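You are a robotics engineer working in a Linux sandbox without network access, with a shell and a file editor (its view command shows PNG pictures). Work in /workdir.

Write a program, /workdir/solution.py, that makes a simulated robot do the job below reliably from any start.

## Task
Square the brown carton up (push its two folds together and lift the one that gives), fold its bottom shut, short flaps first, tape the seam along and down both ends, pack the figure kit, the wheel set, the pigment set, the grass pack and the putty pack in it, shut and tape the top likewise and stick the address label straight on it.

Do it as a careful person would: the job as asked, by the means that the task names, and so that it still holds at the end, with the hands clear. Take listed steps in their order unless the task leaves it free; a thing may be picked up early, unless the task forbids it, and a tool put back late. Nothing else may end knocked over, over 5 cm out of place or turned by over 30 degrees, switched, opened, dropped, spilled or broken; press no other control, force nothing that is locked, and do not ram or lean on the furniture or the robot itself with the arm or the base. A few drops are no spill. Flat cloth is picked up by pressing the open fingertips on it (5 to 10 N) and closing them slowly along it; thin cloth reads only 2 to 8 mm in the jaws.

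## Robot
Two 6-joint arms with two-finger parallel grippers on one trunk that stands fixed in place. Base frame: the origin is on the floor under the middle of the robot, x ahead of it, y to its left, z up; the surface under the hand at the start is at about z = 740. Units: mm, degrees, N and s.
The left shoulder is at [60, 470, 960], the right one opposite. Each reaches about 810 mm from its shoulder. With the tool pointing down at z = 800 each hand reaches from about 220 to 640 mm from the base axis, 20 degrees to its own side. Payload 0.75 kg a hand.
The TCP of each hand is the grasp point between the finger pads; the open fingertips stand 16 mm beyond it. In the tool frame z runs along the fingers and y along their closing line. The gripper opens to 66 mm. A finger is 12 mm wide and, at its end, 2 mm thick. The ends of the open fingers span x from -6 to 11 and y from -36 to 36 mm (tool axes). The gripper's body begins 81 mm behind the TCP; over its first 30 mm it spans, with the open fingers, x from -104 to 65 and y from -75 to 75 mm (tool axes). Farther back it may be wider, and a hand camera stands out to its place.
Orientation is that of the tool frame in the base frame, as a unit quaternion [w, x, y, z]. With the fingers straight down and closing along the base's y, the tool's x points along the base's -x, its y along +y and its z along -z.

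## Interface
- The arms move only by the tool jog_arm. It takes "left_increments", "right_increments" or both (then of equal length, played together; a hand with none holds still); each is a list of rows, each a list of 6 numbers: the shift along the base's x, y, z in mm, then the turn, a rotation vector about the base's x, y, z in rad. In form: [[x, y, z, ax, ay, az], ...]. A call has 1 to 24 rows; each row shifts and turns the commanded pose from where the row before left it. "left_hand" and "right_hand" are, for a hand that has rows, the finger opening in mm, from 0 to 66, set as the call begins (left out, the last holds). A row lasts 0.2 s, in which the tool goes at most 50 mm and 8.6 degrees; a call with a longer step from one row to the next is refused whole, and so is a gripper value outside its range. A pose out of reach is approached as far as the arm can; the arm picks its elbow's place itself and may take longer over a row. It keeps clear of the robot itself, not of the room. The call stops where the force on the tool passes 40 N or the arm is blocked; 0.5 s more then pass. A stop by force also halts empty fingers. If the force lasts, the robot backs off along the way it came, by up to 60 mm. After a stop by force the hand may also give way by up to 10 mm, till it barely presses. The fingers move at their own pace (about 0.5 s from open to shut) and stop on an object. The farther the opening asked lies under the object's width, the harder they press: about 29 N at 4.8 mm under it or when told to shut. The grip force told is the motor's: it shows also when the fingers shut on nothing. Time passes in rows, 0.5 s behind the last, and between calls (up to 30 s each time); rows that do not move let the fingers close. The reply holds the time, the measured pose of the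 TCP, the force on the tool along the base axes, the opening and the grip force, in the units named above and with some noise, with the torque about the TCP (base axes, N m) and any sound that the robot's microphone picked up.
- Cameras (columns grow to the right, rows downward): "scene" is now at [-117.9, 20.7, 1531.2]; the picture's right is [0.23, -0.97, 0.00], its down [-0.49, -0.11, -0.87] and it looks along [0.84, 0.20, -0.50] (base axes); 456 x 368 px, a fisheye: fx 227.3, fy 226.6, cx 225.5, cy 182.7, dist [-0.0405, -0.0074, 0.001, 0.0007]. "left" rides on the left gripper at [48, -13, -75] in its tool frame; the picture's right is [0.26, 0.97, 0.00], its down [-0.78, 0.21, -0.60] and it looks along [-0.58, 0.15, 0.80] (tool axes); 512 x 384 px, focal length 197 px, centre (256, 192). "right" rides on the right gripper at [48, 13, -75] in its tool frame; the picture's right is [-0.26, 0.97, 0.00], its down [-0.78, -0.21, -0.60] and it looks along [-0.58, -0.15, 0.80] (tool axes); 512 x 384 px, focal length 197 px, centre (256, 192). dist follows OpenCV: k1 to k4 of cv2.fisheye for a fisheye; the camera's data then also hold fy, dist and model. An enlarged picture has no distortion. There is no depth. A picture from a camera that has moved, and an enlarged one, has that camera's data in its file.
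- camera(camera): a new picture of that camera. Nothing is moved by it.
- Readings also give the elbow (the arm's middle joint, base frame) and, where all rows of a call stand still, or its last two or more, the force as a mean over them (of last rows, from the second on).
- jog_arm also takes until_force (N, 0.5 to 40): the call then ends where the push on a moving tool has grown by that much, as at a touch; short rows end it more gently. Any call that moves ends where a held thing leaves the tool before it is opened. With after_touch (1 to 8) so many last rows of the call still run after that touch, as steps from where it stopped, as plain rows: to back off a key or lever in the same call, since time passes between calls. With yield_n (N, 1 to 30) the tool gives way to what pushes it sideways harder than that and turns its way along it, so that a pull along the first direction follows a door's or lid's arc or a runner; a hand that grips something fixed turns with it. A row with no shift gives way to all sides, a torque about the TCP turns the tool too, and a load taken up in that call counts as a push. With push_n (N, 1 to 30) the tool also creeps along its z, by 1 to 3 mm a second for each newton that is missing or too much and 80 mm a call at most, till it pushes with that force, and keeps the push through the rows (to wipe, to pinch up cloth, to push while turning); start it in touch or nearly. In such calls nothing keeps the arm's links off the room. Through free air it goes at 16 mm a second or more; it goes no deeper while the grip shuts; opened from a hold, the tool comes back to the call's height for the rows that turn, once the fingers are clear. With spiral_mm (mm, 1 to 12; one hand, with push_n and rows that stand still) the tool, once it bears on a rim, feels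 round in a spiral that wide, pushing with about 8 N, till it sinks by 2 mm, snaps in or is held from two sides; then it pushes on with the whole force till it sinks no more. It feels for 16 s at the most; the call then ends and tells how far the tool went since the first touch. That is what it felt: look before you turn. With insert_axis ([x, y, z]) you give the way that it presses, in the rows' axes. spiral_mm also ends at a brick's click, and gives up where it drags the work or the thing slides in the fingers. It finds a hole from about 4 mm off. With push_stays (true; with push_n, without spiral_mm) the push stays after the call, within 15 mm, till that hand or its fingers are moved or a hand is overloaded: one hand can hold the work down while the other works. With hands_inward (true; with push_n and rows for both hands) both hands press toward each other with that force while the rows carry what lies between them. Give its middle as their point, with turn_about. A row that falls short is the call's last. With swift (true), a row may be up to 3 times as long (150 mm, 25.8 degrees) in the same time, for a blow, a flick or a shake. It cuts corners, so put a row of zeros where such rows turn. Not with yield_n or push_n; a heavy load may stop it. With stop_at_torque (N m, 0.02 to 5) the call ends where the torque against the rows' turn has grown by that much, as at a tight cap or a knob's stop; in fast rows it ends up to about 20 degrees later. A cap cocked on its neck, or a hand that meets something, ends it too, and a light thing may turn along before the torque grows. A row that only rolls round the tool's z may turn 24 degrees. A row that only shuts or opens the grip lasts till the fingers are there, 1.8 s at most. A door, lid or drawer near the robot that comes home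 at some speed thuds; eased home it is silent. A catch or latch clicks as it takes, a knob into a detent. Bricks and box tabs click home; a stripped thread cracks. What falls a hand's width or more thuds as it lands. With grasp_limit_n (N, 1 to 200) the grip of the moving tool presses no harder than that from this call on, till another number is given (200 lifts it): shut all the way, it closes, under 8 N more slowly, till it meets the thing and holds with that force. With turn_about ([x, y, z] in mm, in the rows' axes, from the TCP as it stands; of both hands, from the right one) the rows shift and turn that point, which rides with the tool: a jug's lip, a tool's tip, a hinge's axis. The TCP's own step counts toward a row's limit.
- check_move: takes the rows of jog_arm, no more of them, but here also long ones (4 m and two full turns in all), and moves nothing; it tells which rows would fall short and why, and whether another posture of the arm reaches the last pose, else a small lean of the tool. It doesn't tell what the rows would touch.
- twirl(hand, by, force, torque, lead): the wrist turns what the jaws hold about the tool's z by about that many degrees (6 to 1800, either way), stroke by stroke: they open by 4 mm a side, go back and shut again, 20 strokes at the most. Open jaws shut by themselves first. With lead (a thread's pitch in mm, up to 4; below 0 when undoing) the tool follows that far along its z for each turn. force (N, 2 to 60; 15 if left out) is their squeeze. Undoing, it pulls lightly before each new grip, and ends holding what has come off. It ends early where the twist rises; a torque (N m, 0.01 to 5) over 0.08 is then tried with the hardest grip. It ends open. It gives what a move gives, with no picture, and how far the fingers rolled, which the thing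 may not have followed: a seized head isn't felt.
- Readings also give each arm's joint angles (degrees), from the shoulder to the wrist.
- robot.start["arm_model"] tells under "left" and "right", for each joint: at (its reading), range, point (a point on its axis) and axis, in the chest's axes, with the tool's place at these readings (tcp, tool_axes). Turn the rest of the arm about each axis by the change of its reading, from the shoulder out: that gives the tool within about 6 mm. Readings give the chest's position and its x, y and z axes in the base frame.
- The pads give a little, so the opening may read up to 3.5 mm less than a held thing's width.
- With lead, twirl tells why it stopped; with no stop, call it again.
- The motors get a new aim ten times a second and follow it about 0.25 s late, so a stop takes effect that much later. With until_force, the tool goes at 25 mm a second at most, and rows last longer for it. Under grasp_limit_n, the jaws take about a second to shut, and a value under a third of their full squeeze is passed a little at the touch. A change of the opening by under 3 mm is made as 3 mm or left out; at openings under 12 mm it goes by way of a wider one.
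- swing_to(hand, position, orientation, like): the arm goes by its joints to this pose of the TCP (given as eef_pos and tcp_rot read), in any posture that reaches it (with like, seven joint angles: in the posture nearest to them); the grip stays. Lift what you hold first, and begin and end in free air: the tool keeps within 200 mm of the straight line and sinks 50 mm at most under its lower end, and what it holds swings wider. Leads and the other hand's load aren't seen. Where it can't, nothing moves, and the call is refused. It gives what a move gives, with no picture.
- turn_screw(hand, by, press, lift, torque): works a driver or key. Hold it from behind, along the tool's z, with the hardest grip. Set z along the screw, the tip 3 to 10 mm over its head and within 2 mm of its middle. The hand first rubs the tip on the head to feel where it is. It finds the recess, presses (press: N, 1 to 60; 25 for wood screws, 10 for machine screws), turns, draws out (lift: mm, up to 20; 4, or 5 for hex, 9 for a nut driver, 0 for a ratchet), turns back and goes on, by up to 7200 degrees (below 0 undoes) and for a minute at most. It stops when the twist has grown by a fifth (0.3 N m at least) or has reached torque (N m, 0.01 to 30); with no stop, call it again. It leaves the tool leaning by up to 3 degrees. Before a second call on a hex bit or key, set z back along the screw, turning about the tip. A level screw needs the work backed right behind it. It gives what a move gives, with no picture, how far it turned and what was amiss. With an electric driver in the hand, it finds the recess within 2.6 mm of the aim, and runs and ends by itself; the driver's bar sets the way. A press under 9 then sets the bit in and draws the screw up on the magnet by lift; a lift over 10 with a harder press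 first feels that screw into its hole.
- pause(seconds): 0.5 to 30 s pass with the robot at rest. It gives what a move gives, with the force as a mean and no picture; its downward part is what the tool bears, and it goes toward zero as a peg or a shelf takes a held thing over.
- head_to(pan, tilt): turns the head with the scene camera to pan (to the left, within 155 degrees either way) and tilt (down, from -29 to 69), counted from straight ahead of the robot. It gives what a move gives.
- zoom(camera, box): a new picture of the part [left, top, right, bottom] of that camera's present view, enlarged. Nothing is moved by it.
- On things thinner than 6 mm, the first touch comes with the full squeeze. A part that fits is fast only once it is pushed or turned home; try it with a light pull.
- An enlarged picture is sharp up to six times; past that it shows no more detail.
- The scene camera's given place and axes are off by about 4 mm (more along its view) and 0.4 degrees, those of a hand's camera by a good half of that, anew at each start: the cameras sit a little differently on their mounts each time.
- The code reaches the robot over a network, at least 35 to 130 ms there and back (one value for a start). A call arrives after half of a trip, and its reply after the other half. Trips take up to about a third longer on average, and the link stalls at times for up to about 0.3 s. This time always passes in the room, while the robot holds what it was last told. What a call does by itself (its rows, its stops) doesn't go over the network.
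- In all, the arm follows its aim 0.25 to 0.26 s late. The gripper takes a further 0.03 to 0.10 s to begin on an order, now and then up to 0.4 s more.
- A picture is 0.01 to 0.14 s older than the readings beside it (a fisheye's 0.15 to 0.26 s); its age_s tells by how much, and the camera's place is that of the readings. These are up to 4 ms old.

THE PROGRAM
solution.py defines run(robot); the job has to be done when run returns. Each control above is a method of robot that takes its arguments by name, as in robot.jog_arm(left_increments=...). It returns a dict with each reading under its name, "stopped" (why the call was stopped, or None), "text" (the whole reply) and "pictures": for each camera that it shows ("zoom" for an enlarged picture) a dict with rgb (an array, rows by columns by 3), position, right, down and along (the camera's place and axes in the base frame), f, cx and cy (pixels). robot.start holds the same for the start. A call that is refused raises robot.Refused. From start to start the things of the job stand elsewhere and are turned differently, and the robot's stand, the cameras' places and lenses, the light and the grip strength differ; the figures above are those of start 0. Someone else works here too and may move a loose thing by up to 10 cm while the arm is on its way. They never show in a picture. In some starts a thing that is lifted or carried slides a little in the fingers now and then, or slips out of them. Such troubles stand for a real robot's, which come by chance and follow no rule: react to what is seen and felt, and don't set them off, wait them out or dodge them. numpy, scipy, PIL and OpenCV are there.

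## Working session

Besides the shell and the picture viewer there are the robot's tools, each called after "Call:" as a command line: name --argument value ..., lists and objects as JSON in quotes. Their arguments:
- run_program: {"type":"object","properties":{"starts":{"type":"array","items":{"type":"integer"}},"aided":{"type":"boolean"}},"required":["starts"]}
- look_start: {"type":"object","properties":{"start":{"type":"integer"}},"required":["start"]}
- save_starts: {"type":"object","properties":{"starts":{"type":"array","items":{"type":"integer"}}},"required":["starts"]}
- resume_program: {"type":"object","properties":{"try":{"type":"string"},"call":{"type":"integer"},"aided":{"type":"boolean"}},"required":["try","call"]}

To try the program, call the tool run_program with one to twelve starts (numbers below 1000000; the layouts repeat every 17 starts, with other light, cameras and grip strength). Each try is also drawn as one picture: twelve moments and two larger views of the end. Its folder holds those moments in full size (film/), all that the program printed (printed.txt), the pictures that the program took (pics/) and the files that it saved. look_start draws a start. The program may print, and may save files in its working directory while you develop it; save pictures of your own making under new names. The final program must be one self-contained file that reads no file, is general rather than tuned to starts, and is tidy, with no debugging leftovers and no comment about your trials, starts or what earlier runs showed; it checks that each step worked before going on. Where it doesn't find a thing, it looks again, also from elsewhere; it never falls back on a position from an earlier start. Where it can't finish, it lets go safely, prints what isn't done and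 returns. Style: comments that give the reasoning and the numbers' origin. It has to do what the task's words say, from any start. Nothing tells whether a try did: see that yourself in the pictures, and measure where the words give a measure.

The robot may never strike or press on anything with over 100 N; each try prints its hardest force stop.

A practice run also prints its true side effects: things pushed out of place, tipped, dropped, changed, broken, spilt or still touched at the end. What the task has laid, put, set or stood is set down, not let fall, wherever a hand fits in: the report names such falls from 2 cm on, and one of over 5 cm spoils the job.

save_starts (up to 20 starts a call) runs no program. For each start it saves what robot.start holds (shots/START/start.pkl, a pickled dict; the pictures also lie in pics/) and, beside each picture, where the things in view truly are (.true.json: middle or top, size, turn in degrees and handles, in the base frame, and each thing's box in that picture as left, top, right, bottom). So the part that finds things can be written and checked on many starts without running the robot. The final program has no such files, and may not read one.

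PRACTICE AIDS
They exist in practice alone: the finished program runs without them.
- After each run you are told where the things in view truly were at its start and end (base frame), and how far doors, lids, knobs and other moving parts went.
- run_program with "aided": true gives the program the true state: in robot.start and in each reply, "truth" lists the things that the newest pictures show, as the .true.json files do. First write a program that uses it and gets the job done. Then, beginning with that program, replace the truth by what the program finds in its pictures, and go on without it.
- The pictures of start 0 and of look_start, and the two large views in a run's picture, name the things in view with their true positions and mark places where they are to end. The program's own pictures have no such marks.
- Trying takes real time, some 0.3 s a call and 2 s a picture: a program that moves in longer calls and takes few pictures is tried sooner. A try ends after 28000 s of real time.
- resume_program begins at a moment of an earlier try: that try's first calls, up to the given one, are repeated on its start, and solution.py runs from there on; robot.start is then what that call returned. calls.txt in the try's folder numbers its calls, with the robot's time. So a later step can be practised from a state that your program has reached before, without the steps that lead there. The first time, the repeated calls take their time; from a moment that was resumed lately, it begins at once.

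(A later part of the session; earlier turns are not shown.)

View /workdir/v/a.png

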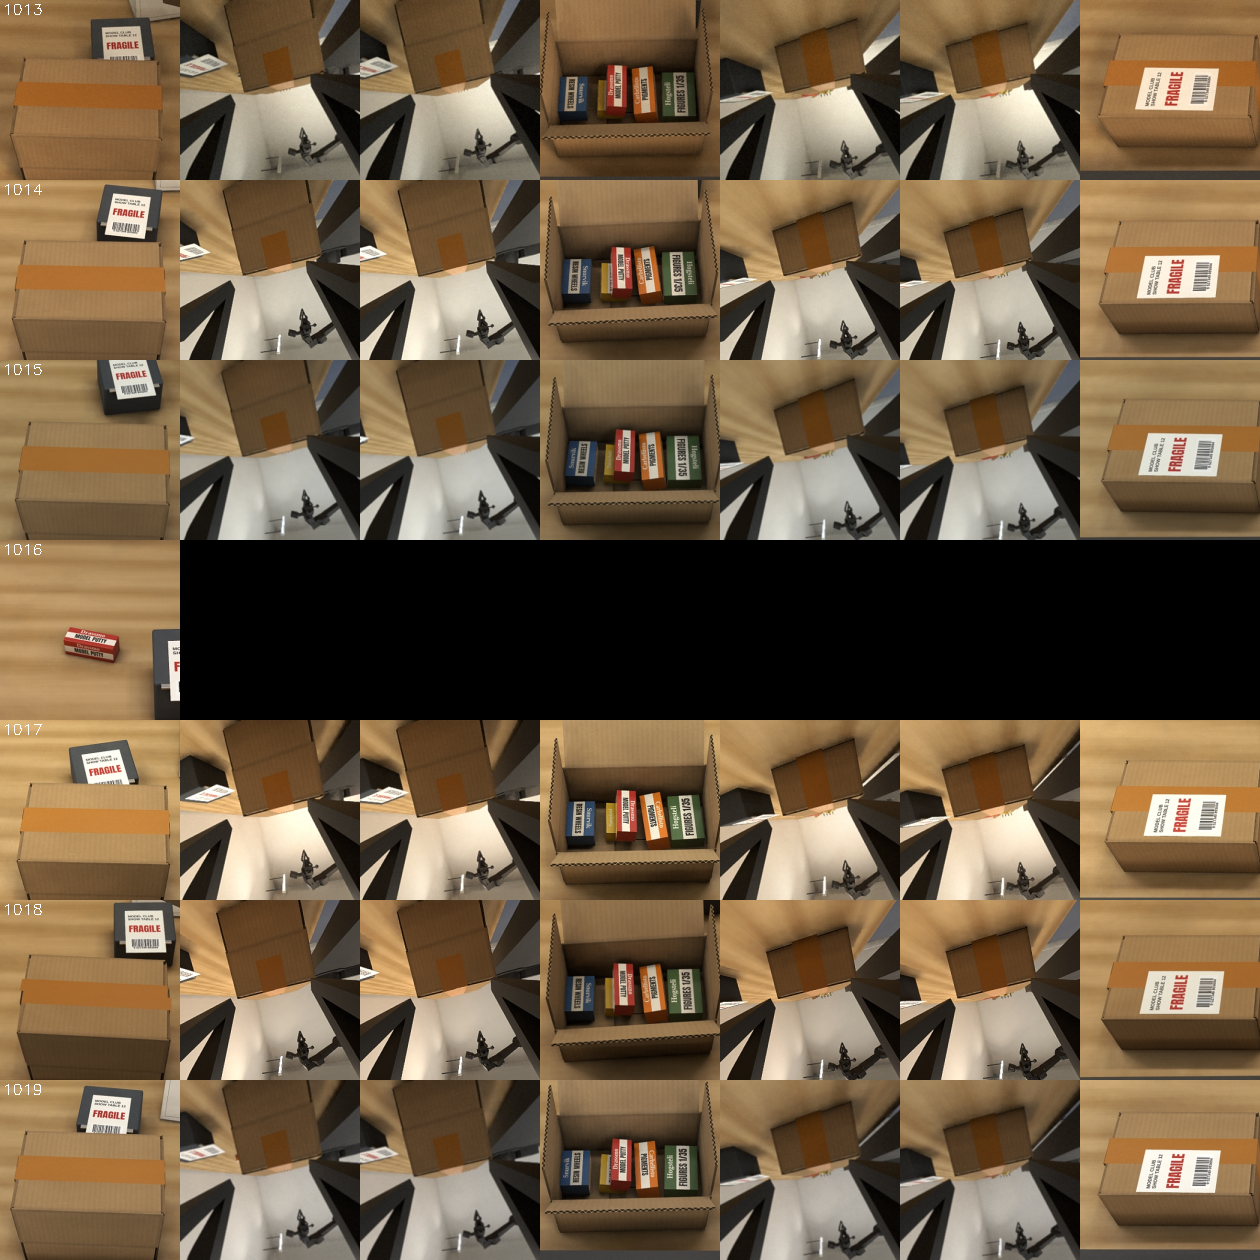

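View /workdir/runs/103_start1016/film.png

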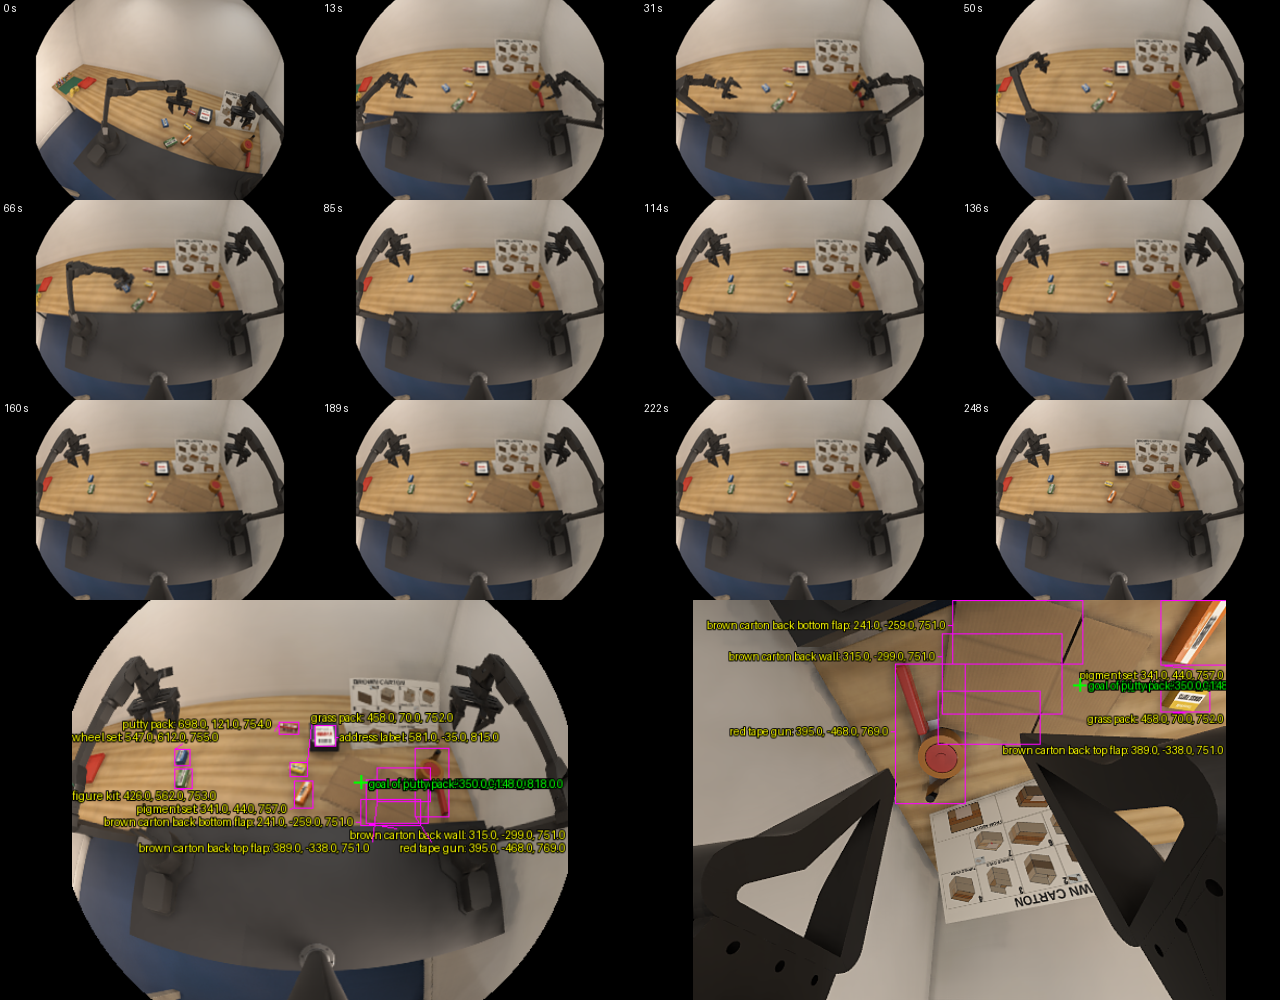

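```bash
cd /workdir && cat src/50_packs.py src/48_see_packs.py src/65_packing.py
```

```text
# ---------------------------------------------------------------- handling the packs

# Where packs wait while the carton is made: left of all that work, and far enough apart for the fingers.
WAITING = [(545, 610), (425, 560), (545, 490), (425, 440), (545, 370), (425, 680)]
HAND_OVER = [(300, 150), (275, 125)]        # both hands reach these
PACK_GRIP = 12                      # N: holds a pack of 100 g many times over and doesn't crush it
PACKING_PITCH = 14                  # the hand's rear camera then passes above the carton's rim
HOVER = 80                          # from this height the hand doesn't hide the pack


def pack_opening(pack):
    """9 mm a side take up what the sighting and the arm are off by, and leave the neighbours alone."""
    return min(66, pack.size[1] + 18)


def pack_grip(pack, flip, pitch, roll):
    """The tool's pose in the pack's frame. The tips go 13 mm deep, or less where the lower one would meet the table."""
    depth = min(13, pack.size[2] - 3 - (pack_opening(pack) / 2 + 1.5) * abs(sind(roll)))
    return place(-depth * Z, rz(flip) @ rx(roll) @ ry(-pitch) @ DOWN)


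def obstacles(eye, pack, others):
    """Boxes (frame, low corner, high corner) that a hand at this pack has to keep off.

    The leaflet stands at the back, right of the feeder; all of that corner is left alone.
    """
    feeder = (eye.feeder, (-57, -60, -75), (86, 60, 0))
    leaflet = (Pose(), (max(550, pack.p[0] + 60), -999, 0), (999, -60, 1100))
    return [feeder, leaflet, PLATE] + [(other, other.low, other.high) for other in others]


def choose_grip(pack, boxes, hands=HANDS, pitches=(PACKING_PITCH, 0, 22, 30, 38, -14, -22, -30, -38)):
    """The hand and the grip (flip, pitch, roll) that reach this pack with the least slant and the most room.

    Pitch is about the closing line and keeps the pads flat on the pack, so it costs less than roll.
    """
    outline = np.vstack([HAND_BODY] + [finger(pack_opening(pack), s, d) for s in (1, -1) for d in (12, 25, 40, 60)])
    options = []
    for grip in itertools.product((0, 180), pitches, (0, 8, -8, 14, -14, 19, -19, 24, -24)):
        local = pack_grip(pack, *grip)
        tool = pack @ local
        bite = -(local @ TIP)[2] - pack.size[1] / 2 * abs(np.tan(np.radians(grip[2])))     # of the upper finger
        for hand in hands:
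            if bite > 4 and at_ease(hand, tool) and at_ease(hand, tool + HOVER * Z):
                room = min(gap(tool @ outline, *box) for box in boxes)
                cost = abs(grip[2]) + 0.3 * abs(grip[1] - PACKING_PITCH) + 0.03 * abs(inverse(hand, tool)[5])
                options.append((cost + 5 * max(0, 12 - room) + 50 * (hand == "right"), hand, grip))
    return min(options)[1:] if options else (None, None)


def check_hold(body, hand, pack):
    """The pads give by up to 3.5 mm, and the pack's size is known to 2 mm or so."""
    if not pack.size[1] - 8 < body.arm[hand].width < pack.size[1] + 6:
        raise Trouble(f"the {pack.name} isn't in the fingers")


def pick_pack(body, eye, pack, hand, grip):
    """Takes the pack and lifts it by 52 mm, over the tallest of its neighbours."""
    arm, tool = body.arm[hand], pack @ pack_grip(pack, *grip)
    body.swing(**{hand: tool + HOVER * Z}, grip={hand: pack_opening(pack)})
    confirm_pack(eye, pack)
    body.move(**{hand: tool + 25 * Z}, speed=20, free=True)
    confirm_pack(eye, pack)
    body.move(**{hand: tool}, speed=8)
    if arm.held_back()[2] > 5:
        raise Trouble(f"a finger has landed on the {pack.name}")
    body.grip(hand, 0, rows=8, grasp_limit_n=PACK_GRIP)
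    check_hold(body, hand, pack)
    arm.put_down = lambda: set_down(body, hand, pack, tool, max(HOVER, arm.pose.p[2] - tool.p[2] + 20))
    body.move(**{hand: tool + 52 * Z}, speed=15)
    check_hold(body, hand, pack)


def set_down(body, hand, pack, tool, height):
    """Comes in at this height, stands the pack on the table and only then lets go."""
    body.swing(**{hand: tool + height * Z})
    check_hold(body, hand, pack)
    body.move(**{hand: tool + 12 * Z}, speed=15, free=True)
    body.move(**{hand: tool}, speed=5)
    body.release(hand, pack_opening(pack))
    body.move(**{hand: tool + HOVER * Z}, speed=20)


def set_aside(body, eye, pack, others, boxes):
    """Moves one pack to a free waiting place or, from the right hand's side, to where the left can take it."""
    hand, grip = choose_grip(pack, boxes)
    if hand is None:
        raise Trouble(f"the {pack.name} lies out of reach")
    spots = [spot for spot in (WAITING if hand == "left" else HAND_OVER)
             if all(np.hypot(*(spot - other.p[:2])) > 90 for other in others)]
    local = pack_grip(pack, 0, grip[1], 0)      # once it is lifted, a pack lies square between the pads
    ends = [flat_pose(*spot, pack.p[2], yaw) @ local for spot in spots for yaw in sorted(range(-165, 181, 15), key=abs)]
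    end = next((e for e in ends if at_ease(hand, e) and at_ease(hand, e + HOVER * Z)), None)
    if end is None:
        raise Trouble(f"there is no free place for the {pack.name}")
    pick_pack(body, eye, pack, hand, grip)
    lifted = body.arm[hand].goal
    if lifted.p[0] > 450 and lifted.p[1] < 200:     # first back from the label feeder
        way = lifted + 70 * unit((shoulder(hand) - lifted.p) * (1, 1, 0))
        if hand == "right":                         # this one has to pass in front of it
            way = flat_pose(390, -220, pack.p[2] + 52, 60) @ local
        body.swing(**{hand: way})
    set_down(body, hand, pack, end, 52)
    body.rest([hand])


def clear_packs(body, eye):
    """Squaring and turning the carton need the whole middle of the table, so the packs wait at the side."""
    eye.feeder = eye.feeder or find_label(eye)
    *others, pack = sorted(find_packs(eye, PACKS).values(), key=lambda pack: (pack.p[1] < 340, pack.p[1]))
    if pack.p[1] >= 340:        # then all are among the waiting places, which begin at y = 370
        return True
    pack = close_look(eye, pack)
    set_aside(body, eye, pack, others, obstacles(eye, pack, others))
# ---------------------------------------------------------------- finding the packs

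# Length, width, height and colour, from the pictures.
PACKS = {"figure kit": (84, 52, 26), "wheel set": (66, 44, 30), "pigment set": (88, 34, 34),
         "grass pack": (58, 42, 24), "putty pack": (78, 30, 28)}
PACK_TINTS = dict(zip(PACKS, ("green", "blue", "orange", "yellow", "red")))
PACK_SEEN = 0.28        # a pack in plain view scores 0.4 to 0.75, anything else 0.15 at most


class Pack(Pose):
    """A pack as it lies on the table: its frame is in the middle of its top, x along the longer side of that."""

    def __init__(self, name, size, x, y, yaw):
        super().__init__((x, y, TABLE + size[2]), rz(yaw))
        self.name, self.size = name, size
        self.low, self.high = np.multiply(size, (-0.5, -0.5, -1)), np.multiply(size, (0.5, 0.5, 0))
        self.corners = self @ lattice(*zip(self.low, self.high), n=2)


def pack_evidence(view, name):
    """A pack is its colour with white print, and blends of both between. Other things may be in front of it."""
    own = view.tinted(PACK_TINTS[name])
    brush = cv2.getStructuringElement(cv2.MORPH_ELLIPSE, (int(8 * view.table_scale) * 2 + 1,) * 2)
    white = view.white | view.tinted("pink") & (PACK_TINTS[name] in ("orange", "red"))
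    white &= cv2.dilate(np.uint8(own), brush) > 0
    between = cv2.morphologyEx(np.uint8(own | white), cv2.MORPH_CLOSE, brush) > 0
    table = view.tinted("brown") & (view.colour[..., 2] > -1)
    return Evidence(view, np.select([own, white, between, table, view.blind], [1, 0.6, 0.2, -0.8, 0], -0.1))


def fit_pack(view, name, middle, sizes, yaws):
    """A score up to 1 and the pack near this point that explains the picture best; in doubt it lies flat."""
    evidence, fits = pack_evidence(view, name), []
    for size, yaw in itertools.product(sizes, yaws):
        start = view.at_height(view.pixels(middle), TABLE + size[2] / 2)
        total, at = climb(lambda at: evidence.within(Pack(name, size, *at).corners)[0], (*start[:2], yaw), (4, 4, 8))
        fits.append((total * (1 if size == PACKS[name] else 0.9), Pack(name, size, *at)))
    total, pack = max(fits, key=first)
    return total / evidence.within(pack.corners)[1], pack


def spot_pack(eye, view, name):
    """Fits the pack where its colour is densest beside white print, lying flat, on its side or on its end."""
    length, width, height = PACKS[name]
    places = lattice((190, 760), (-330, 800), n=150) @ np.eye(3)[:2] + (TABLE + 15) * Z
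    # The label has red print on white too, so its feeder is left out.
    places = places[~FEEDER.hides(eye.feeder.inv() @ places, eye.feeder.inv() @ view.camera.p)]
    size = int(30 * view.table_scale)
    own, white = (cv2.blur(np.float32(mask), (size, size)) for mask in (view.tinted(PACK_TINTS[name]), view.white))
    likely = np.pad((own * np.minimum(white, 0.1))[1:-1, 1:-1], 1)
    sizes = [(length, width, height), (length, height, width), (width, height, length)]
    return fit_pack(view, name, places[view.read(places, likely).argmax()], sizes, (0, 45, 90, 135))


def table_views(eye):
    """Ever more pictures of the table: two wide ones, then closer ones, in which print blurs less, then the hands'."""
    halves = [vec(450, y, TABLE) for y in (500, -20)]
    yield [eye.view(half, 620) for half in halves]
    yield [eye.view(vec(x, y, TABLE), 380) for x in (330, 560) for y in (-130, 110, 350, 590)]
    for half in halves:
        yield list(eye.from_above(half))


def find_packs(eye, names):
    best = dict.fromkeys(names, (0, None))
    for views in table_views(eye):
        for view, name in itertools.product(views, [name for name in names if best[name][0] < PACK_SEEN]):
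            best[name] = max(best[name], spot_pack(eye, view, name), key=first)
        DBGK(best)
        missing = [name for name in names if best[name][0] < PACK_SEEN]
        if not missing:
            return {name: best[name][1] for name in names}
    raise Trouble(f"the {missing[0]} isn't to be seen")


def close_look(eye, pack):
    """The same pack from a picture that shows it large: good to about a millimetre and a degree."""
    for view in eye.views(pack.p, 300):
        score, closer = spot_pack(eye, view, pack.name)
        DBGK({pack.name: (score, closer)})
        if score > PACK_SEEN:
            return closer
    raise Trouble(f"the {pack.name} isn't to be seen")


def confirm_pack(eye, pack):
    """A pack that lies a fifth of its width off leaves less than 0.7 of the best fit's score at its old place."""
    view = eye.view(pack.p, 300)
    total, area = pack_evidence(view, pack.name).within(pack.corners)
    best = fit_pack(view, pack.name, pack @ (pack.low * Z / 2), [pack.size], [yaw_of(pack)])[0]
    DBG('confirm', pack.name, '%.2f %.2f' % (total / area, best))
    if total / area < max(0.05, 0.7 * best):
        raise Trouble(f"the {pack.name} has been moved")


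def find_packed(eye, box):
    """The packs whose colour shows in the open carton; even one that lies under another shows over 300 square mm."""
    view = eye.view(box.p - 30 * Z, 320)
    opening = box @ lattice((-WIDTH / 2, WIDTH / 2), (-LENGTH / 2, LENGTH / 2), (0, 0), n=2)
    lit = view.colour[..., 2] + view.colour[..., :2].max(2).clip(0) > -1       # card in deep shade looks orange
    shown = {name: Evidence(view, cv2.erode(np.uint8(view.tinted(tint) & lit), np.ones((3, 3)))).within(opening)[0]
             for name, tint in PACK_TINTS.items()}
    DBG('packed', np.round(list(shown.values())) // view.scale(box.p) ** 2)
    return [name for name in PACKS if shown[name] > 100 * view.scale(box.p) ** 2]
# ---------------------------------------------------------------- packing

# Each pack lies across the carton, 16 mm beyond its middle: place along the seam, height of its bed, and the roll.
# The hand's plate is 150 mm wide, so it only gets a pack to an end by rolling; that pack then sinks flat by 1 cm.
# The gaps of 12 mm or more are for the fingers. The putty rides on the grass, out of the short flaps' sweep.
BERTHS = {"figure kit": (-83, 7.5, -28), "wheel set": (84, 7.5, 28), "pigment set": (-23, 5.5, 0),
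          "grass pack": (28, 5.5, 0), "putty pack": (19, 29.5, 0)}


def in_berth(box, pack):
    """The tool's pose at the release."""
    (along, bed, roll), (_, width, height) = BERTHS[pack.name], pack.size
    edge = vec(0, -np.sign(roll) * width / 2, -height)
    berth = place(vec(16, along, TABLE + bed + height - RIM_ON_BOTTOM) + edge, rx(roll), edge)
    return box @ berth @ pack_grip(pack, 0, PACKING_PITCH, 0)


def pack_next(body, eye):
    """Packs the first one of the list that isn't seen in the carton. The left hand does it, from its side."""
    box = find_carton(eye, boxes(RIM_ON_BOTTOM, SPLAYED))
    inside = find_packed(eye, box)
    if len(inside) == len(PACKS):
        return True
    pack, *others = find_packs(eye, [name for name in PACKS if name not in inside]).values()
    pack = close_look(eye, pack)
    room = obstacles(eye, pack, others) + [(box, (-SIDE - 50, -END, -DEPTH), (SIDE + 50, END, FLAP))]
    hand, grip = choose_grip(pack, room, ["left"], [PACKING_PITCH])
    if hand is None:
        return set_aside(body, eye, pack, others, room)
    pick_pack(body, eye, pack, hand, grip)
    arm, tool = body.arm[hand], in_berth(box, pack)
    inward = -0.25 * BERTHS[pack.name][0] * box.R[:, 1]     # on the way in it keeps off the short flaps
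    high = RIM_ON_BOTTOM + FLAP + 60                        # a pack hangs 36 mm at most under the TCP
    above = tool + inward + (high - tool.p[2]) * Z
    body.move(left=eased(hand, arm.goal + (high - arm.goal.p[2]) * Z), speed=25)
    body.swing(left=above)
    check_hold(body, hand, pack)
    confirm(eye, box)
    body.move(left=tool + inward + 55 * Z, speed=20, free=True)
    arm.put_down = None         # from here on it is best left in the carton
    body.move(left=[tool + 10 * Z, tool], speed=6)
    DBGA('berth', box, body)
    body.release(hand, min(66, pack.size[1] + 7))
    body.move(left=[tool - 25 * tool.R[:, 2], tool + inward + 55 * Z], speed=8)
    body.move(left=above, speed=25)
    body.rest([hand])
```

```bash
cd /workdir && cat src/10_geom.py src/20_arm.py
```

```text
import itertools
from contextlib import suppress
from functools import cached_property

import cv2
import numpy as np
from scipy import ndimage
from scipy.optimize import least_squares
from scipy.spatial.transform import Rotation

X, Y, Z = np.eye(3)
HANDS = ("left", "right")
TABLE = 740.0


class Trouble(Exception):
    """A step can't be finished; the message tells which."""


# ---------------------------------------------------------------- geometry

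def vec(*v):
    return np.array(v, float)


def unit(v):
    return np.asarray(v, float) / np.linalg.norm(v)


def sind(a):
    return np.sin(np.radians(a))


def cosd(a):
    return np.cos(np.radians(a))


def wrap(a, period=360.0):
    return (a + period / 2) % period - period / 2


def heading(v):
    return np.degrees(np.arctan2(v[1], v[0]))


def rx(a):
    c, s = cosd(a), sind(a)
    return np.array([[1, 0, 0], [0, c, -s], [0, s, c]])


def ry(a):
    c, s = cosd(a), sind(a)
    return np.array([[c, 0, s], [0, 1, 0], [-s, 0, c]])


def rz(a):
    c, s = cosd(a), sind(a)
    return np.array([[c, -s, 0], [s, c, 0], [0, 0, 1]])


def turn(rotvec):
    """The rotation matrix of a rotation vector in degrees."""
    return cv2.Rodrigues(np.radians(np.asarray(rotvec, float)))[0]


def turn_of(R):
    return np.degrees(Rotation.from_matrix(R).as_rotvec())


def axes(z, x=None, y=None):
    """The frame with this z whose x (or y) lies nearest to the one given."""
    z = unit(z)
    x = np.cross(y, z) if x is None else np.asarray(x, float)
    x = unit(x - z * (x @ z))
    return np.column_stack([x, np.cross(z, x), z])


class Pose:
    """A rigid frame: origin p and axes R. `a @ b` chains frames or maps points.

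    As a way point of a tool it also tells with what force (N) the fingertips push there.
    """

    def __init__(self, p=(0, 0, 0), R=np.eye(3), force=(0, 0, 0)):
        self.p, self.R, self.force = np.array(p, float), np.array(R, float), np.array(force, float)

    def __matmul__(self, other):
        if isinstance(other, Pose):
            return Pose(self.p + self.R @ other.p, self.R @ other.R)
        return np.asarray(other, float) @ self.R.T + self.p

    def __add__(self, shift):
        return Pose(self.p + shift, self.R, self.force)

    def __sub__(self, shift):
        return self + -shift

    def pushing(self, force):
        return Pose(self.p, self.R, force)

    def inv(self):
        return Pose(-self.R.T @ self.p, self.R.T)

    def toward(self, other, t):
        return self.nudged(t * self.step_to(other)).pushing(self.force + t * (other.force - self.force))

    def nudged(self, step):
        """Shifted by step[:3] (mm) and turned by step[3:] (degrees), both in the outer axes."""
        return Pose(self.p + step[:3], turn(step[3:]) @ self.R)

    def step_to(self, other):
        return np.r_[other.p - self.p, turn_of(other.R @ self.R.T)]


def flat_pose(x, y, z, yaw=0.0):
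    return Pose((x, y, z), rz(yaw))


def yaw_of(pose):
    return heading(pose.R[:, 0])


def agree(a, b, mm, degrees):
    step = a.step_to(b)
    return np.linalg.norm(step[:3]) <= mm and np.linalg.norm(step[3:]) <= degrees


def lattice(*ranges, n=3):
    """Points that fill a box, n to a side."""
    return np.stack(np.meshgrid(*[np.linspace(a, b, n) for a, b in ranges], indexing="ij"), -1).reshape(-1, len(ranges))


def gap(points, frame, low, high):
    """How near the points come to the box between the corners `low` and `high` of this frame; below zero inside."""
    points = frame.inv() @ points
    beyond = np.maximum(low - points, points - high)
    return (np.linalg.norm(np.maximum(beyond, 0), axis=1) + np.minimum(beyond.max(1), 0)).min()
# ---------------------------------------------------------------- the arms

# Link lengths, the upper arm's bend and the joint ranges follow from robot.start["arm_model"].
UPPER_ARM, FOREARM, WRIST, BEND = 305.9, 300.0, 200.0, 11.3
Q_MIN, Q_MAX = vec(-175, -104, 2, -175, -105, -175), vec(175, 70, 178, 175, 126, 175)
MIRROR = {"left": -1, "right": 1}
TOOL_AT_ZERO = np.column_stack([-Z, Y, X])
# Measured as the gap between command and reading: by so many degrees a soft joint trails its command (friction) and
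# sags per 300 mm of lever, and so stiffly it resists a push. There is no force sensor, so pushes are dosed by these.
FRICTION = vec(0.20, 0.52, 0.45, 0.23, 0.25, 0.18)
SAG = vec(0, 0.58, 0.45, 1.05, 0.3, 0)
STIFFNESS = vec(1200, 6700, 5700, 1600, 3500, 300)      # N mm a degree
DOWN = axes(-Z, y=Y)
TIP = vec(3.2, 0, 15.3)                                 # midway between the fingers' ends, in the tool's frame
HAND_MIDDLE = vec(0, 0, -66)                            # where the hand's weight acts
REST = {hand: Pose((290, -380 * m, 1150), DOWN) for hand, m in MIRROR.items()}      # all the table is then in view
# The trunk's plate reaches to x = 176 and z = 833. The robot stops a hand that comes much nearer than this box.
PLATE = Pose(), (-999, -999, 0), (176 + 16, 999, 833 + 16)
# The hand's plate and its two cameras in the tool's frame, as the pictures show them.
HAND_BODY = np.vstack([lattice((-18, 18), (-72, 72), (-95, -68), n=5), lattice((40, 60), (-23, 23), (-87, -67)),
                       lattice((-105, -55), (-22, 22), (-130, -85))])


def finger(width, side, length):
    """The corners of a finger's last `length` mm in the tool's frame; the slopes are those in the pictures."""
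    return np.array([(x, side * (width / 2 + y), 15.3 - d) for d in (0, length)
                     for x in (-1.8 - 0.344 * d, 8.2 + 0.194 * d) for y in (0.087 * d, 1.5 + 0.404 * d)])


def place(point, R, part=TIP, force=(0, 0, 0)):
    """The tool's pose that brings `part`, a point in its own frame, to this point."""
    return Pose(np.asarray(point, float) - R @ part, R, force)


def shoulder(hand):
    return vec(60, -470 * MIRROR[hand], 960)


def links(hand, q):
    """Elbow, wrist, the tool's pose and the six joints' axes at the joint angles q."""
    m = MIRROR[hand]
    base = rz(m * q[0])
    elbow = shoulder(hand) + UPPER_ARM * base @ vec(sind(q[1] + BEND), 0, cosd(q[1] + BEND))
    fore = base @ ry(q[1] + q[2] - 90) @ rx(m * q[3])
    wrist = elbow + FOREARM * fore[:, 0]
    R = fore @ ry(q[4]) @ rx(m * q[5]) @ TOOL_AT_ZERO
    spin = np.array([m * Z, base[:, 1], base[:, 1], m * fore[:, 0], fore[:, 1], m * R[:, 2]])
    return elbow, wrist, Pose(wrist + WRIST * R[:, 2], R), spin


def forward(hand, q):
    return links(hand, q)[2]


def torques(hand, q, force, part):
    """The joints' torques (N mm) that make `part`, a point in the tool's frame, push with this force."""
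    elbow, wrist, tool, spin = links(hand, q)
    pivots = np.array([shoulder(hand)] * 2 + [elbow] + [wrist] * 3)
    return np.cross(spin, tool @ part - pivots) @ force


def inverse(hand, pose, near=None):
    """Joint angles for a tool pose: of the wrist's two postures the one nearer to `near`."""
    m = MIRROR[hand]
    d = pose.p - WRIST * pose.R[:, 2] - shoulder(hand)
    reach = np.linalg.norm(d)
    if not 100 < reach < UPPER_ARM + FOREARM - 2:
        return None
    rise = np.degrees(np.arcsin(d[2] / reach))
    lift, drop = (np.degrees(np.arccos((a * a + reach * reach - b * b) / (2 * a * reach)))
                  for a, b in ((UPPER_ARM, FOREARM), (FOREARM, UPPER_ARM)))
    lean, pitch = 90 - rise - lift - BEND, drop - rise
    M = (rz(heading(d)) @ ry(pitch)).T @ pose.R @ TOOL_AT_ZERO.T
    bend = np.degrees(np.arccos(np.clip(M[0, 0], -1, 1)))
    roll, spin = heading([-M[2, 0], M[1, 0]]), heading([M[0, 2], M[0, 1]])
    both = [vec(m * heading(d), lean, pitch + 90 - lean, m * wrap(roll + k), s * bend, m * wrap(spin + k))
            for k, s in ((0, 1), (180, -1))]
    return both[0] if near is None else min(both, key=lambda q: np.abs(q - near).sum())


def slack(q):
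    """Degrees to the nearest joint limit; below zero the pose is out of reach."""
    return -90.0 if q is None else min((q - Q_MIN).min(), (Q_MAX - q).min())


def joints_for(hand, pose, near=None):
    q = inverse(hand, pose, near)
    if slack(q) < 1.5:
        raise Trouble(f"the {hand} hand can't reach {np.round(pose.p)}")
    return q


def at_ease(hand, pose):
    """Whether the arm gets there with its elbow bent and its wrist off the straight, where it would whirl."""
    q = inverse(hand, pose)
    return slack(q) > 5 and q[2] > 36 and q[4] > 15


def eased(hand, pose):
    """The pose, slanted about its fingertips till the wrist is within 592 of the 606 mm that the arm can span."""
    tip = pose @ TIP
    axis = unit(np.cross(pose.R[:, 2], tip - shoulder(hand)))
    slanted = (place(tip, turn(a * axis) @ pose.R, force=pose.force) for a in range(0, 60, 2))
    return next((p for p in slanted if np.linalg.norm(p @ (-WRIST * Z) - shoulder(hand)) < 592), pose)


class Arm:
    """Turns wanted tool poses into commands that lead the soft joints by their lag."""

    def __init__(self, hand, reading):
        self.hand = hand
        self.offset = np.zeros(6)   # true joint angles less the ones read
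        self.trim = np.zeros(6)     # what is left of the lag, learnt in free air
        self.put_down = None        # how to get rid of what is in the fingers, should a step fail
        self.unload()
        self.read(reading)
        self.restart()

    def unload(self):
        self.contact = TIP          # the point that pushes, in the tool's frame
        self.load = 0 * Z, TIP      # the force that holds up what is carried, and where its middle is

    def restart(self):
        """At first, and after a stop, the robot's command is the one that holds the tool where it is."""
        self.drag = np.zeros(6)     # the way each joint last moved, -1 to 1
        self.q_goal = self.q
        self.sent = self.command(self.pose)
        self.drag[:] = 0

    def read(self, reading):
        self.q = np.array(reading[self.hand + "_joint angles"], float)[[0, 1, 3, 4, 5, 6]] + self.offset
        self.pose = forward(self.hand, self.q)
        self.force = np.array(reading[self.hand + "_wrist_force"], float)
        self.width = reading[self.hand + "_opening"]

    def recalibrate(self, change):
        self.offset, self.q, self.q_goal = self.offset + change, self.q + change, self.q_goal + change
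        self.pose, self.goal = forward(self.hand, self.q), forward(self.hand, self.q_goal)

    def command(self, goal):
        """The pose to ask for, so that the tool comes to this goal and pushes there as told."""
        q = inverse(self.hand, goal, self.q_goal)
        self.drag = np.clip(self.drag + (q - self.q_goal) / 0.15, -1, 1)    # friction is full after 0.15 degrees
        self.goal, self.q_goal = goal, q
        led = q - self.offset + FRICTION * self.drag + SAG * torques(self.hand, q, Z, HAND_MIDDLE) / 300
        led += (torques(self.hand, q, goal.force, self.contact) + torques(self.hand, q, *self.load)) / STIFFNESS
        return forward(self.hand, led).nudged(self.trim)

    def row_to(self, goal):
        """The row of jog_arm that leads to this goal, kept just under a row's 50 mm and 8.6 degrees."""
        step = self.sent.step_to(self.command(goal))
        step[:3] *= min(1, 49.5 / (np.linalg.norm(step[:3]) + 1e-9))
        step[3:] *= min(1, 8.5 / (np.linalg.norm(step[3:]) + 1e-9))
        self.sent = self.sent.nudged(step)
        return [*step[:3], *np.radians(step[3:])]

    def held_back(self):
        """The step by which the tool is off its goal: in free air about nothing."""
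        return self.goal.step_to(self.pose)

    def arc_to(self, goal, steps=10):
        """Way points that turn the joints evenly, which keeps the wrist off its limits, and that never dip."""
        q, way = joints_for(self.hand, goal), []
        for t in np.linspace(0, 1, steps + 1)[1:]:
            pose = forward(self.hand, self.q_goal + t * (q - self.q_goal))
            way.append(pose + max(0, self.goal.toward(goal, t).p[2] - pose.p[2]) * Z)
        return way


class Body:
    """The robot's two arms, moved singly or together along way points."""

    def __init__(self, robot):
        self.robot, self.still = robot, True
        self.arm = {hand: Arm(hand, robot.start) for hand in HANDS}

    def call(self, tool, **args):
        try:
            reply = getattr(self.robot, tool)(**args)
        except self.robot.Refused as refusal:
            for arm in self.arm.values():
                arm.restart()
            raise Trouble(f"the robot refused to {tool}: {refusal}")
        self.still = tool not in ("jog_arm", "head_to")
        if "left_eef_pos" in reply:
            for arm in self.arm.values():
                arm.read(reply)
        return reply

    def move(self, left=None, right=None, speed=30, spin=6, free=False, grip=None, **options):
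        """Follows the way points at `speed` mm, `spin` degrees and 3 N a row, in calls of 24 rows.

        With `free` nothing is touched at the end, so what lag is left there corrects later moves.
        """
        ways = {h: w if isinstance(w, list) else [w] for h, w in zip(HANDS, (left, right)) if w is not None}
        poses = {h: [] for h in ways}
        for i in range(max(map(len, ways.values()))):
            legs = {h: (poses[h][-1] if i else self.arm[h].goal, w[min(i, len(w) - 1)]) for h, w in ways.items()}
            steps = [a.step_to(b) for a, b in legs.values()]
            n = max(max(np.linalg.norm(s[:3]) / speed, np.linalg.norm(s[3:]) / spin, 0.5) for s in steps)
            n = int(np.ceil(max(n, *(np.linalg.norm(b.force - a.force) / 3 for a, b in legs.values())) - 1e-6))
            for h, (a, b) in legs.items():
                poses[h] += [a.toward(b, k / n) for k in range(1, n + 1)]
        for h in ways:      # nothing moves unless all of it is within reach
            q = self.arm[h].q_goal
            for goal in poses[h]:
                q = joints_for(h, goal, q)
        for begin in range(0, len(poses[h]), 24):
            args = {h + "_hand": o for h, o in (grip or {}).items()}
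            args |= {h + "_increments": [self.arm[h].row_to(goal) for goal in poses[h][begin:begin + 24]] for h in ways}
            reply = self.call("jog_arm", **args, **options)
            if reply["stopped"] or "out of reach" in reply["text"]:
                for h in ways:
                    self.arm[h].restart()
                raise Trouble(f"an arm was stopped ({reply['stopped'] or 'out of reach'})")
        if free:
            for h in ways:
                self.arm[h].trim -= 0.5 * self.arm[h].held_back()

    def follow(self, stages, **options):
        """Moves through stages, each of which gives every moving hand its way point."""
        self.move(**{hand: [stage[hand] for stage in stages] for hand in stages[0]}, **options)

    def lag(self):
        """How many millimetres the hand that is held back most is off its goal."""
        return max(np.linalg.norm(arm.held_back()[:3]) for arm in self.arm.values())

    def feel_table(self, hand, tool):
        """Presses lightly on the table, which `tool` should just touch. Gives by how much the readings are too high.

        Should the table lie lower, the push of 5 N takes the soft arm 2 to 4 mm farther.
        """
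        self.move(**{hand: [tool + 6 * Z, (tool - Z).pushing(-5 * Z)]}, speed=3)
        return self.arm[hand].pose.p[2] - tool.p[2]

    def wait(self, seconds):
        self.call("pause", seconds=seconds)

    def swing(self, left=None, right=None, **options):
        """A long move through free air."""
        ways = [goal and self.arm[h].arc_to(eased(h, goal)) for h, goal in zip(HANDS, (left, right))]
        self.move(*ways, speed=40, spin=7, free=True, **options)

    def rest(self, hands=HANDS):
        self.swing(**{hand: REST[hand] for hand in hands})

    def leave(self, hands=HANDS, rise=120):
        """Straight up from the work, as far as each hand can, then to rest."""
        ways = {}
        for hand in hands:
            start = self.arm[hand].goal.pushing(0 * Z)
            way = (eased(hand, start + t * rise * Z) for t in (0.25, 0.5, 0.75, 1))
            ways[hand] = list(itertools.takewhile(lambda pose: slack(inverse(hand, pose)) > 3, way)) or None
        if any(ways.values()):
            self.move(**ways)
        self.rest(hands)

    def grip(self, hand, opening, rows=3, **options):
        self.call("jog_arm", **{hand + "_increments": [[0] * 6] * rows, hand + "_hand": opening}, **options)
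        return self.arm[hand].width

    def release(self, hand, opening):
        self.arm[hand].put_down = None
        self.grip(hand, opening, grasp_limit_n=200)
```

```bash
cd /workdir && cat src/90_run.py mc.py mk.py e1.py e2.py final.py header.txt; cat stubs.py | head -60
```

```text
# ---------------------------------------------------------------- the job

def withdraw(body):
    """Puts down what is still held, lets go, and takes both hands up and back to rest."""
    for hand, arm in body.arm.items():
        put_down, arm.put_down = arm.put_down, None
        with suppress(Trouble):
            if put_down and arm.width > 14:
                put_down()
        arm.unload()
        with suppress(Trouble):
            body.release(hand, min(66, arm.width + 12))
    for _ in range(3):
        with suppress(Trouble):
            return body.leave()


def see_through(body, eye, rounds, step, *args):
    """Repeats a step, which begins by looking and says True once it sees its work done."""
    reason = "it doesn't stay so"
    for _ in range(rounds):
        try:
            if step(body, eye, *args):
                return
        except (Trouble, ValueError, cv2.error) as trouble:     # a fit to a picture that shows nothing may also fail
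            DBGT(body, step, trouble)
            reason = trouble
            withdraw(body)
    raise Trouble(reason)


def calibrate(_body, eye):
    return eye.calibrate()


def shutting(side, rim):
    return [(f"fold the {side} flaps", 5, fold_flaps, rim),
            (f"tape half of the {side} seam", 10, tape_right_half, rim),
            ("turn the carton across", 4, turn_across, rim),
            ("turn it on", 4, turn_along, rim),
            (f"tape the rest of the {side} seam", 10, tape_right_half, rim)]


# What to do, the most rounds for it (at least twice what it takes without mishap), and the step that does it.
PLAN = [("calibrate the hands", 2, calibrate),
        ("clear the work spot", 16, clear_packs),
        ("square the carton up", 12, square_up),
        ("stand it up", 4, stand_up),
        *shutting("bottom", RIM_ON_FLAPS),
        ("turn it over", 4, turn_over),
        ("open its top wide", 4, splay),
        ("pack the five packs", 14, pack_next),
        *shutting("top", RIM_ON_BOTTOM),
        ("push the carton aside", 4, make_room),
        ("stick the label on", 4, stick_label)]


def run(robot):
    body = Body(robot)
    eye = Eye(body)
    for n, (_, *step) in enumerate(PLAN):
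        try:
            see_through(body, eye, *step)
        except Trouble as trouble:
            print(f"Stopped, because {trouble}. Not done: " + "; ".join(task for task, *_ in PLAN[n:]) + ".")
            return
    print("The carton is packed, taped and labelled.")
exec(open('/workdir/env.py').read())
import sys,collections
def P(*a): pass
def DBG(*a): pass
DBGA=DBGW=DBG
class FB(Body):
    def __init__(s):
        st=pickle.load(open('/workdir/shots/0/start.pkl','rb')); s.still=True; s.arm={h:Arm(h,st) for h in HANDS}; s.low=[]
        for h,a in s.arm.items(): a.q=inverse(h,REST[h]); a.pose=REST[h]; a.restart()
    def call(s,tool,**k):
        for a in s.arm.values(): a.q=a.q_goal; a.pose=a.goal
        return dict(stopped=None,text='')
    move=[c for c in Body.__mro__ if 'move' in c.__dict__][-1].move
class FE: feeder=None; gun_home=None
confirm=confirm_pack=check_hold=check_gun=lambda *a,**k:None
rng=np.random.default_rng(1); what=sys.argv[1]; N=int(sys.argv[2]); bad=[]
for i in range(N):
    b=FB(); e=FE(); e.feeder=flat_pose(rng.uniform(530,640),rng.uniform(-70,15),815,rng.uniform(-13,13))
    try:
        if what=='pack':
            n=list(PACKS)[i%5]
            while True:
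                x,y=rng.uniform(230,700),rng.uniform(0,340); pk=Pack(n,PACKS[n],x,y,rng.uniform(-90,90))
                if gap(pk.corners,e.feeder,(-57,-60,-75),(86,60,0))>20: break
            info=(n[:3],round(x),round(y),round(yaw_of(pk)))
            set_aside(b,e,pk,[],obstacles(e,pk,[]))
        elif what=='gun':
            x,y,a=rng.uniform(330,520),rng.uniform(-560,-380),rng.uniform(-25,15); info=(round(x),round(y),round(a))
            g=Sighting(flat_pose(x,y,769,a),'gun','flat',None,True)
            find_held_gun=lambda b,e:(in_hand(-24,15,0),True)
            take_gun(b,e,g); put_gun_back(b,e)
        elif what=='label':
            e.feeder=flat_pose(rng.uniform(510,670),rng.uniform(-90,40),815,rng.uniform(-18,18)); info=(*e.feeder.p[:2].round(),round(yaw_of(e.feeder)))
            find_label=lambda e:e.feeder
            held=take_label(b,e); b.swing(right=eased("right",laying(LABEL_SPOT@LABEL_PLACE,held,-40,115)))
        elif what=='flat':
            x,y,a=rng.uniform(260,480),rng.uniform(-230,-20),rng.uniform(-35,35); info=(round(x),round(y),round(a))
            drag_flat(b,e,flat_pose(x,y,740,a),flat_pose(*WORK,TABLE)); b.leave()
    except Trouble as t: bad.append((info,str(t)[:60]))
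print(what,len(bad),'of',N)
for x in sorted(bad)[:int(sys.argv[3])]: print(x)
#!/usr/bin/env python3
"""mk.py exp.py [run ckname]: build solution.py from src + dev harness + experiment, with an embedded checkpoint"""
import sys,base64,glob,pickle,zlib
src='\n\n'.join(open(f).read() for f in sorted(glob.glob('src/*.py')))+'\n'+open('dev.py').read()+open('stubs.py').read()
st='STATE=None\n'
if len(sys.argv)>2:
    f=glob.glob(f'runs/{sys.argv[2]}*/ck_{sys.argv[3]}.pkl')[0]
    b=open(f,'rb').read(); print(f,'call',pickle.loads(b)['n'])
    st=f'import base64,zlib\nSTATE=pickle.loads(zlib.decompress(base64.b64decode({base64.b64encode(zlib.compress(b))!r})))\n'
open('solution.py','w').write(src+st+open(sys.argv[1]).read())
compile(open('solution.py').read(),'solution.py','exec')
import os,tempfile,traceback
if os.environ.get('DRY'):
    g={'__name__':'dry'}; exec(compile(open('solution.py').read(),'solution.py','exec'),g)
    os.chdir(tempfile.mkdtemp())
    try:
        f=g['Fake'](g['_unplain'](g['STATE']['b']) if g['STATE'] else None); g['run'](f); print('dry ok',f.worst,round(f.t))
    except Exception as e: print('DRY FAIL',repr(e)[:300],[f.lineno-(src+st).count('\n') for f in traceback.extract_tb(e.__traceback__) if f.name=='run'])
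def run(robot):
    DEV.verbose=False
    drive(robot,plan())
def run(robot):
    DEV.verbose=False
    drive(robot,plan(0,2))
#!/usr/bin/env python3
"""builds the clean solution.py from src"""
import glob,re,ast
parts=[]
for f in sorted(glob.glob('src/*.py')):
    parts.append(''.join(l for l in open(f) if not re.match(r'\s*DBG\w*\(',l)).strip('\n')+'\n')
src=open('header.txt').read()+'\n\n'.join(parts)
assert 'DBG' not in src and 'truth' not in src
open('solution.py','w').write(src)
tree=ast.parse(src)
loads={n.id for n in ast.walk(tree) if isinstance(n,ast.Name) and isinstance(n.ctx,ast.Load)}|{n.attr for n in ast.walk(tree) if isinstance(n,ast.Attribute) and isinstance(n.ctx,ast.Load)}
for n in ast.walk(tree):
    if isinstance(n,(ast.FunctionDef,ast.ClassDef)) and n.name not in loads and not n.name.startswith('__') and n.name!='run': print('unused def',n.name)
    if isinstance(n,ast.Attribute) and isinstance(n.ctx,ast.Store) and n.attr not in loads: print('unused attr',n.attr)
    if isinstance(n,ast.FunctionDef):
        L={m.id for m in ast.walk(n) if isinstance(m,ast.Name) and isinstance(m.ctx,ast.Load)}
        for m in ast.walk(n):
            if isinstance(m,ast.Name) and isinstance(m.ctx,ast.Store) and m.id not in L and m.id!='_': print('unused local',n.name,m.id)
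            if isinstance(m,ast.arg) and m.arg not in L and m.arg!='self': print('unused arg',n.name,m.arg)
for n in tree.body:
    if isinstance(n,ast.Assign):
        for m in ast.walk(n):
            if isinstance(m,ast.Name) and isinstance(m.ctx,ast.Store) and m.id not in loads and m.id!='_': print('unused global',m.id)
print(len(src.split('\n')),'lines; over 120:',sum(len(l)>120 for l in src.split('\n')),'max',max(map(len,src.split('\n'))))
"""Makes up a flat carton, packs five packs in it, tapes it shut and labels it, with two soft-jointed arms.

The readings of these arms are off by up to a centimetre, so hands and head camera are first calibrated against each
other. Things are then found by matching their edges or colours to enlarged pictures. Each step of the job begins by
looking, does one piece of work and is repeated till it sees that work done; so a slip or a thing that was moved only
costs another round.

Units are mm, degrees, N and s, in the robot's base frame: x ahead, y to the left, z up.
"""
# ======== debugging hooks ========
def _t(name):
    t=DEV.T.get(name); return t if t and t.get('n',DEV.n)>=DEV.n-3 else None
def DBG(*a): P('  ',*a)
def truebox(T):
    t=T['brown carton']; yaw=wrap(t['yaw']+90,180); c=vec(*t['centre'])
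    w=[T[n] for n in T if n.startswith('brown carton ') and n.split()[2] in('left','right','back','inside') and T[n].get('n')==t.get('n')]
    d=rz(t['yaw']+90)@vec(76.7,0,0); ref=np.array((w[0].get('centre') or w[0]['top']))
    return min((c+d,c-d),key=lambda p:np.linalg.norm((p-ref)[:2])),yaw
def flaps():
    n=DEV.T['brown carton'].get('n')
    return ' '.join(''.join(w[0] if w!='bottom' else 'B' for w in k.split()[2:] if w!='flap')+f"={t['now']:.1f}" for k,t in sorted(DEV.T.items()) if 'now' in t and t.get('n')==n and abs(t['now'])>.9 and k[13:] not in('back wall','right wall'))
def DBGF(name,score,pose,state):
    e=''
    try:
        if name=='carton' and _t('brown carton'):
            t=_t('brown carton'); p,yaw=truebox(DEV.T) if pose.p[2]>800 else (vec(*t['centre']),t['yaw']+90)
            e=f"err {(pose.p-p)[:2]} {wrap(yaw_of(pose)-yaw,180):.1f} {flaps()}"
        elif name=='tape gun' and _t('red tape gun'):
            t=_t('red tape gun'); e=f"err {pose.p-t['centre']} {wrap(yaw_of(pose)-t['yaw'],180):.1f} tilt {t['tilt']}"
        elif 'label' in name and _t('address label'):
            t=_t('address label'); e=f"err {pose.p-t['centre']} {wrap(yaw_of(pose)-t['yaw']-90,180):.1f}"
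    except Exception as x: e=repr(x)
    P('   see',name,'%.2f'%score,state,pose.p.round(),round(yaw_of(pose),1),e)
def DBGK(best):
    o=[]
    for n,(s,p) in best.items():
        t=_t(n); o.append(f"{n[:3]} {s:.2f}"+('' if p is None else ('' if p.size==PACKS[n] else f' {p.size}')+(f" {(p.p-t['centre'])[:2].round()}{wrap(yaw_of(p)-t['yaw'],180):.0f}"+(f" tilt{t['tilt']}" if t['tilt'] else '') if t else f' {p.p[:2].round()}')))
    P('   packs','; '.join(o))
def DBGH(body,best,numbers):
    e=''; t=_t('red tape gun')
    if t:
        a=body.arm['right']; c=A(*t['centre']); d=unit(c-A(*t['handles'][0])); z=unit(np.cross(d,a.pose.R[:,1]))
        e=a.pose@in_hand(*numbers)@ROLLER-Pose(c,np.column_stack([d,np.cross(z,d),z])@rz(-10.6))@vec(143,-45.5,0)
    P('   held %.2f'%best,numbers,e)
def DBGA(tag,frame,body,look=False):
    P('  ',tag,*[x for h,a in body.arm.items() if a.goal.p[2]<1100 for x in(h[0].upper(),frame.inv()@(a.pose@a.contact),'e',a.held_back()[:3],'F',a.force.round())])
    if look and DEV.T: allq(body)
def DBGP(body,hand,name,want):
    if DEV.T and DEV.deep:
        look(body,want.p,76); t=DEV.T[name]
        P('  set',name,want.inv()@t['centre']+PACKS[name][2]/2*Z,round(wrap(t['yaw']-yaw_of(want),180)),t['tilt'],body.arm[hand].width,body.arm[hand].held_back()[:3])
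def DBGT(body,step,trouble):
    import traceback
    P('TROUBLE',step.__name__,trouble,[f'{f.name}:{f.lineno}' for f in traceback.extract_tb(trouble.__traceback__)][1:]); ck(body,f'trouble{DEV.n}')
def DBGW(b,box,tag):
    if not DEV.T: return
    look(b,b.arm['right'].pose@vec(-50,0,110),170)
    t=DEV.T['red tape gun']; a=b.arm['right']; c=A(*t['centre']); d=unit(c-A(*t['handles'][0])); z=unit(np.cross(d,a.pose.R[:,1]))
    G=Pose(c,np.column_stack([d,np.cross(z,d),z])@rz(-10.6)); p,yaw=truebox(DEV.T); C=flat_pose(p[0],p[1],box.p[2],yaw)
    P('W',tag,(C.inv()@(G@vec(143,-45.5,0))).round(),'tw %.1f'%np.degrees(np.arcsin((a.pose.inv()@G).R[1,0])),'F',a.force[1:].round())
DEV.deep=False
def drive(robot,steps):
    """runs the steps, with a checkpoint behind each"""
    b=begin(robot)
    if STATE is None or 'eye' not in STATE: eye=Eye(b)
    else: eye=_unplain(STATE['eye']); eye.body=b
    DEV.eye=eye; DEV.scene=eye.lens
    for s in steps:
        name=getattr(s,'__name__','x')
```

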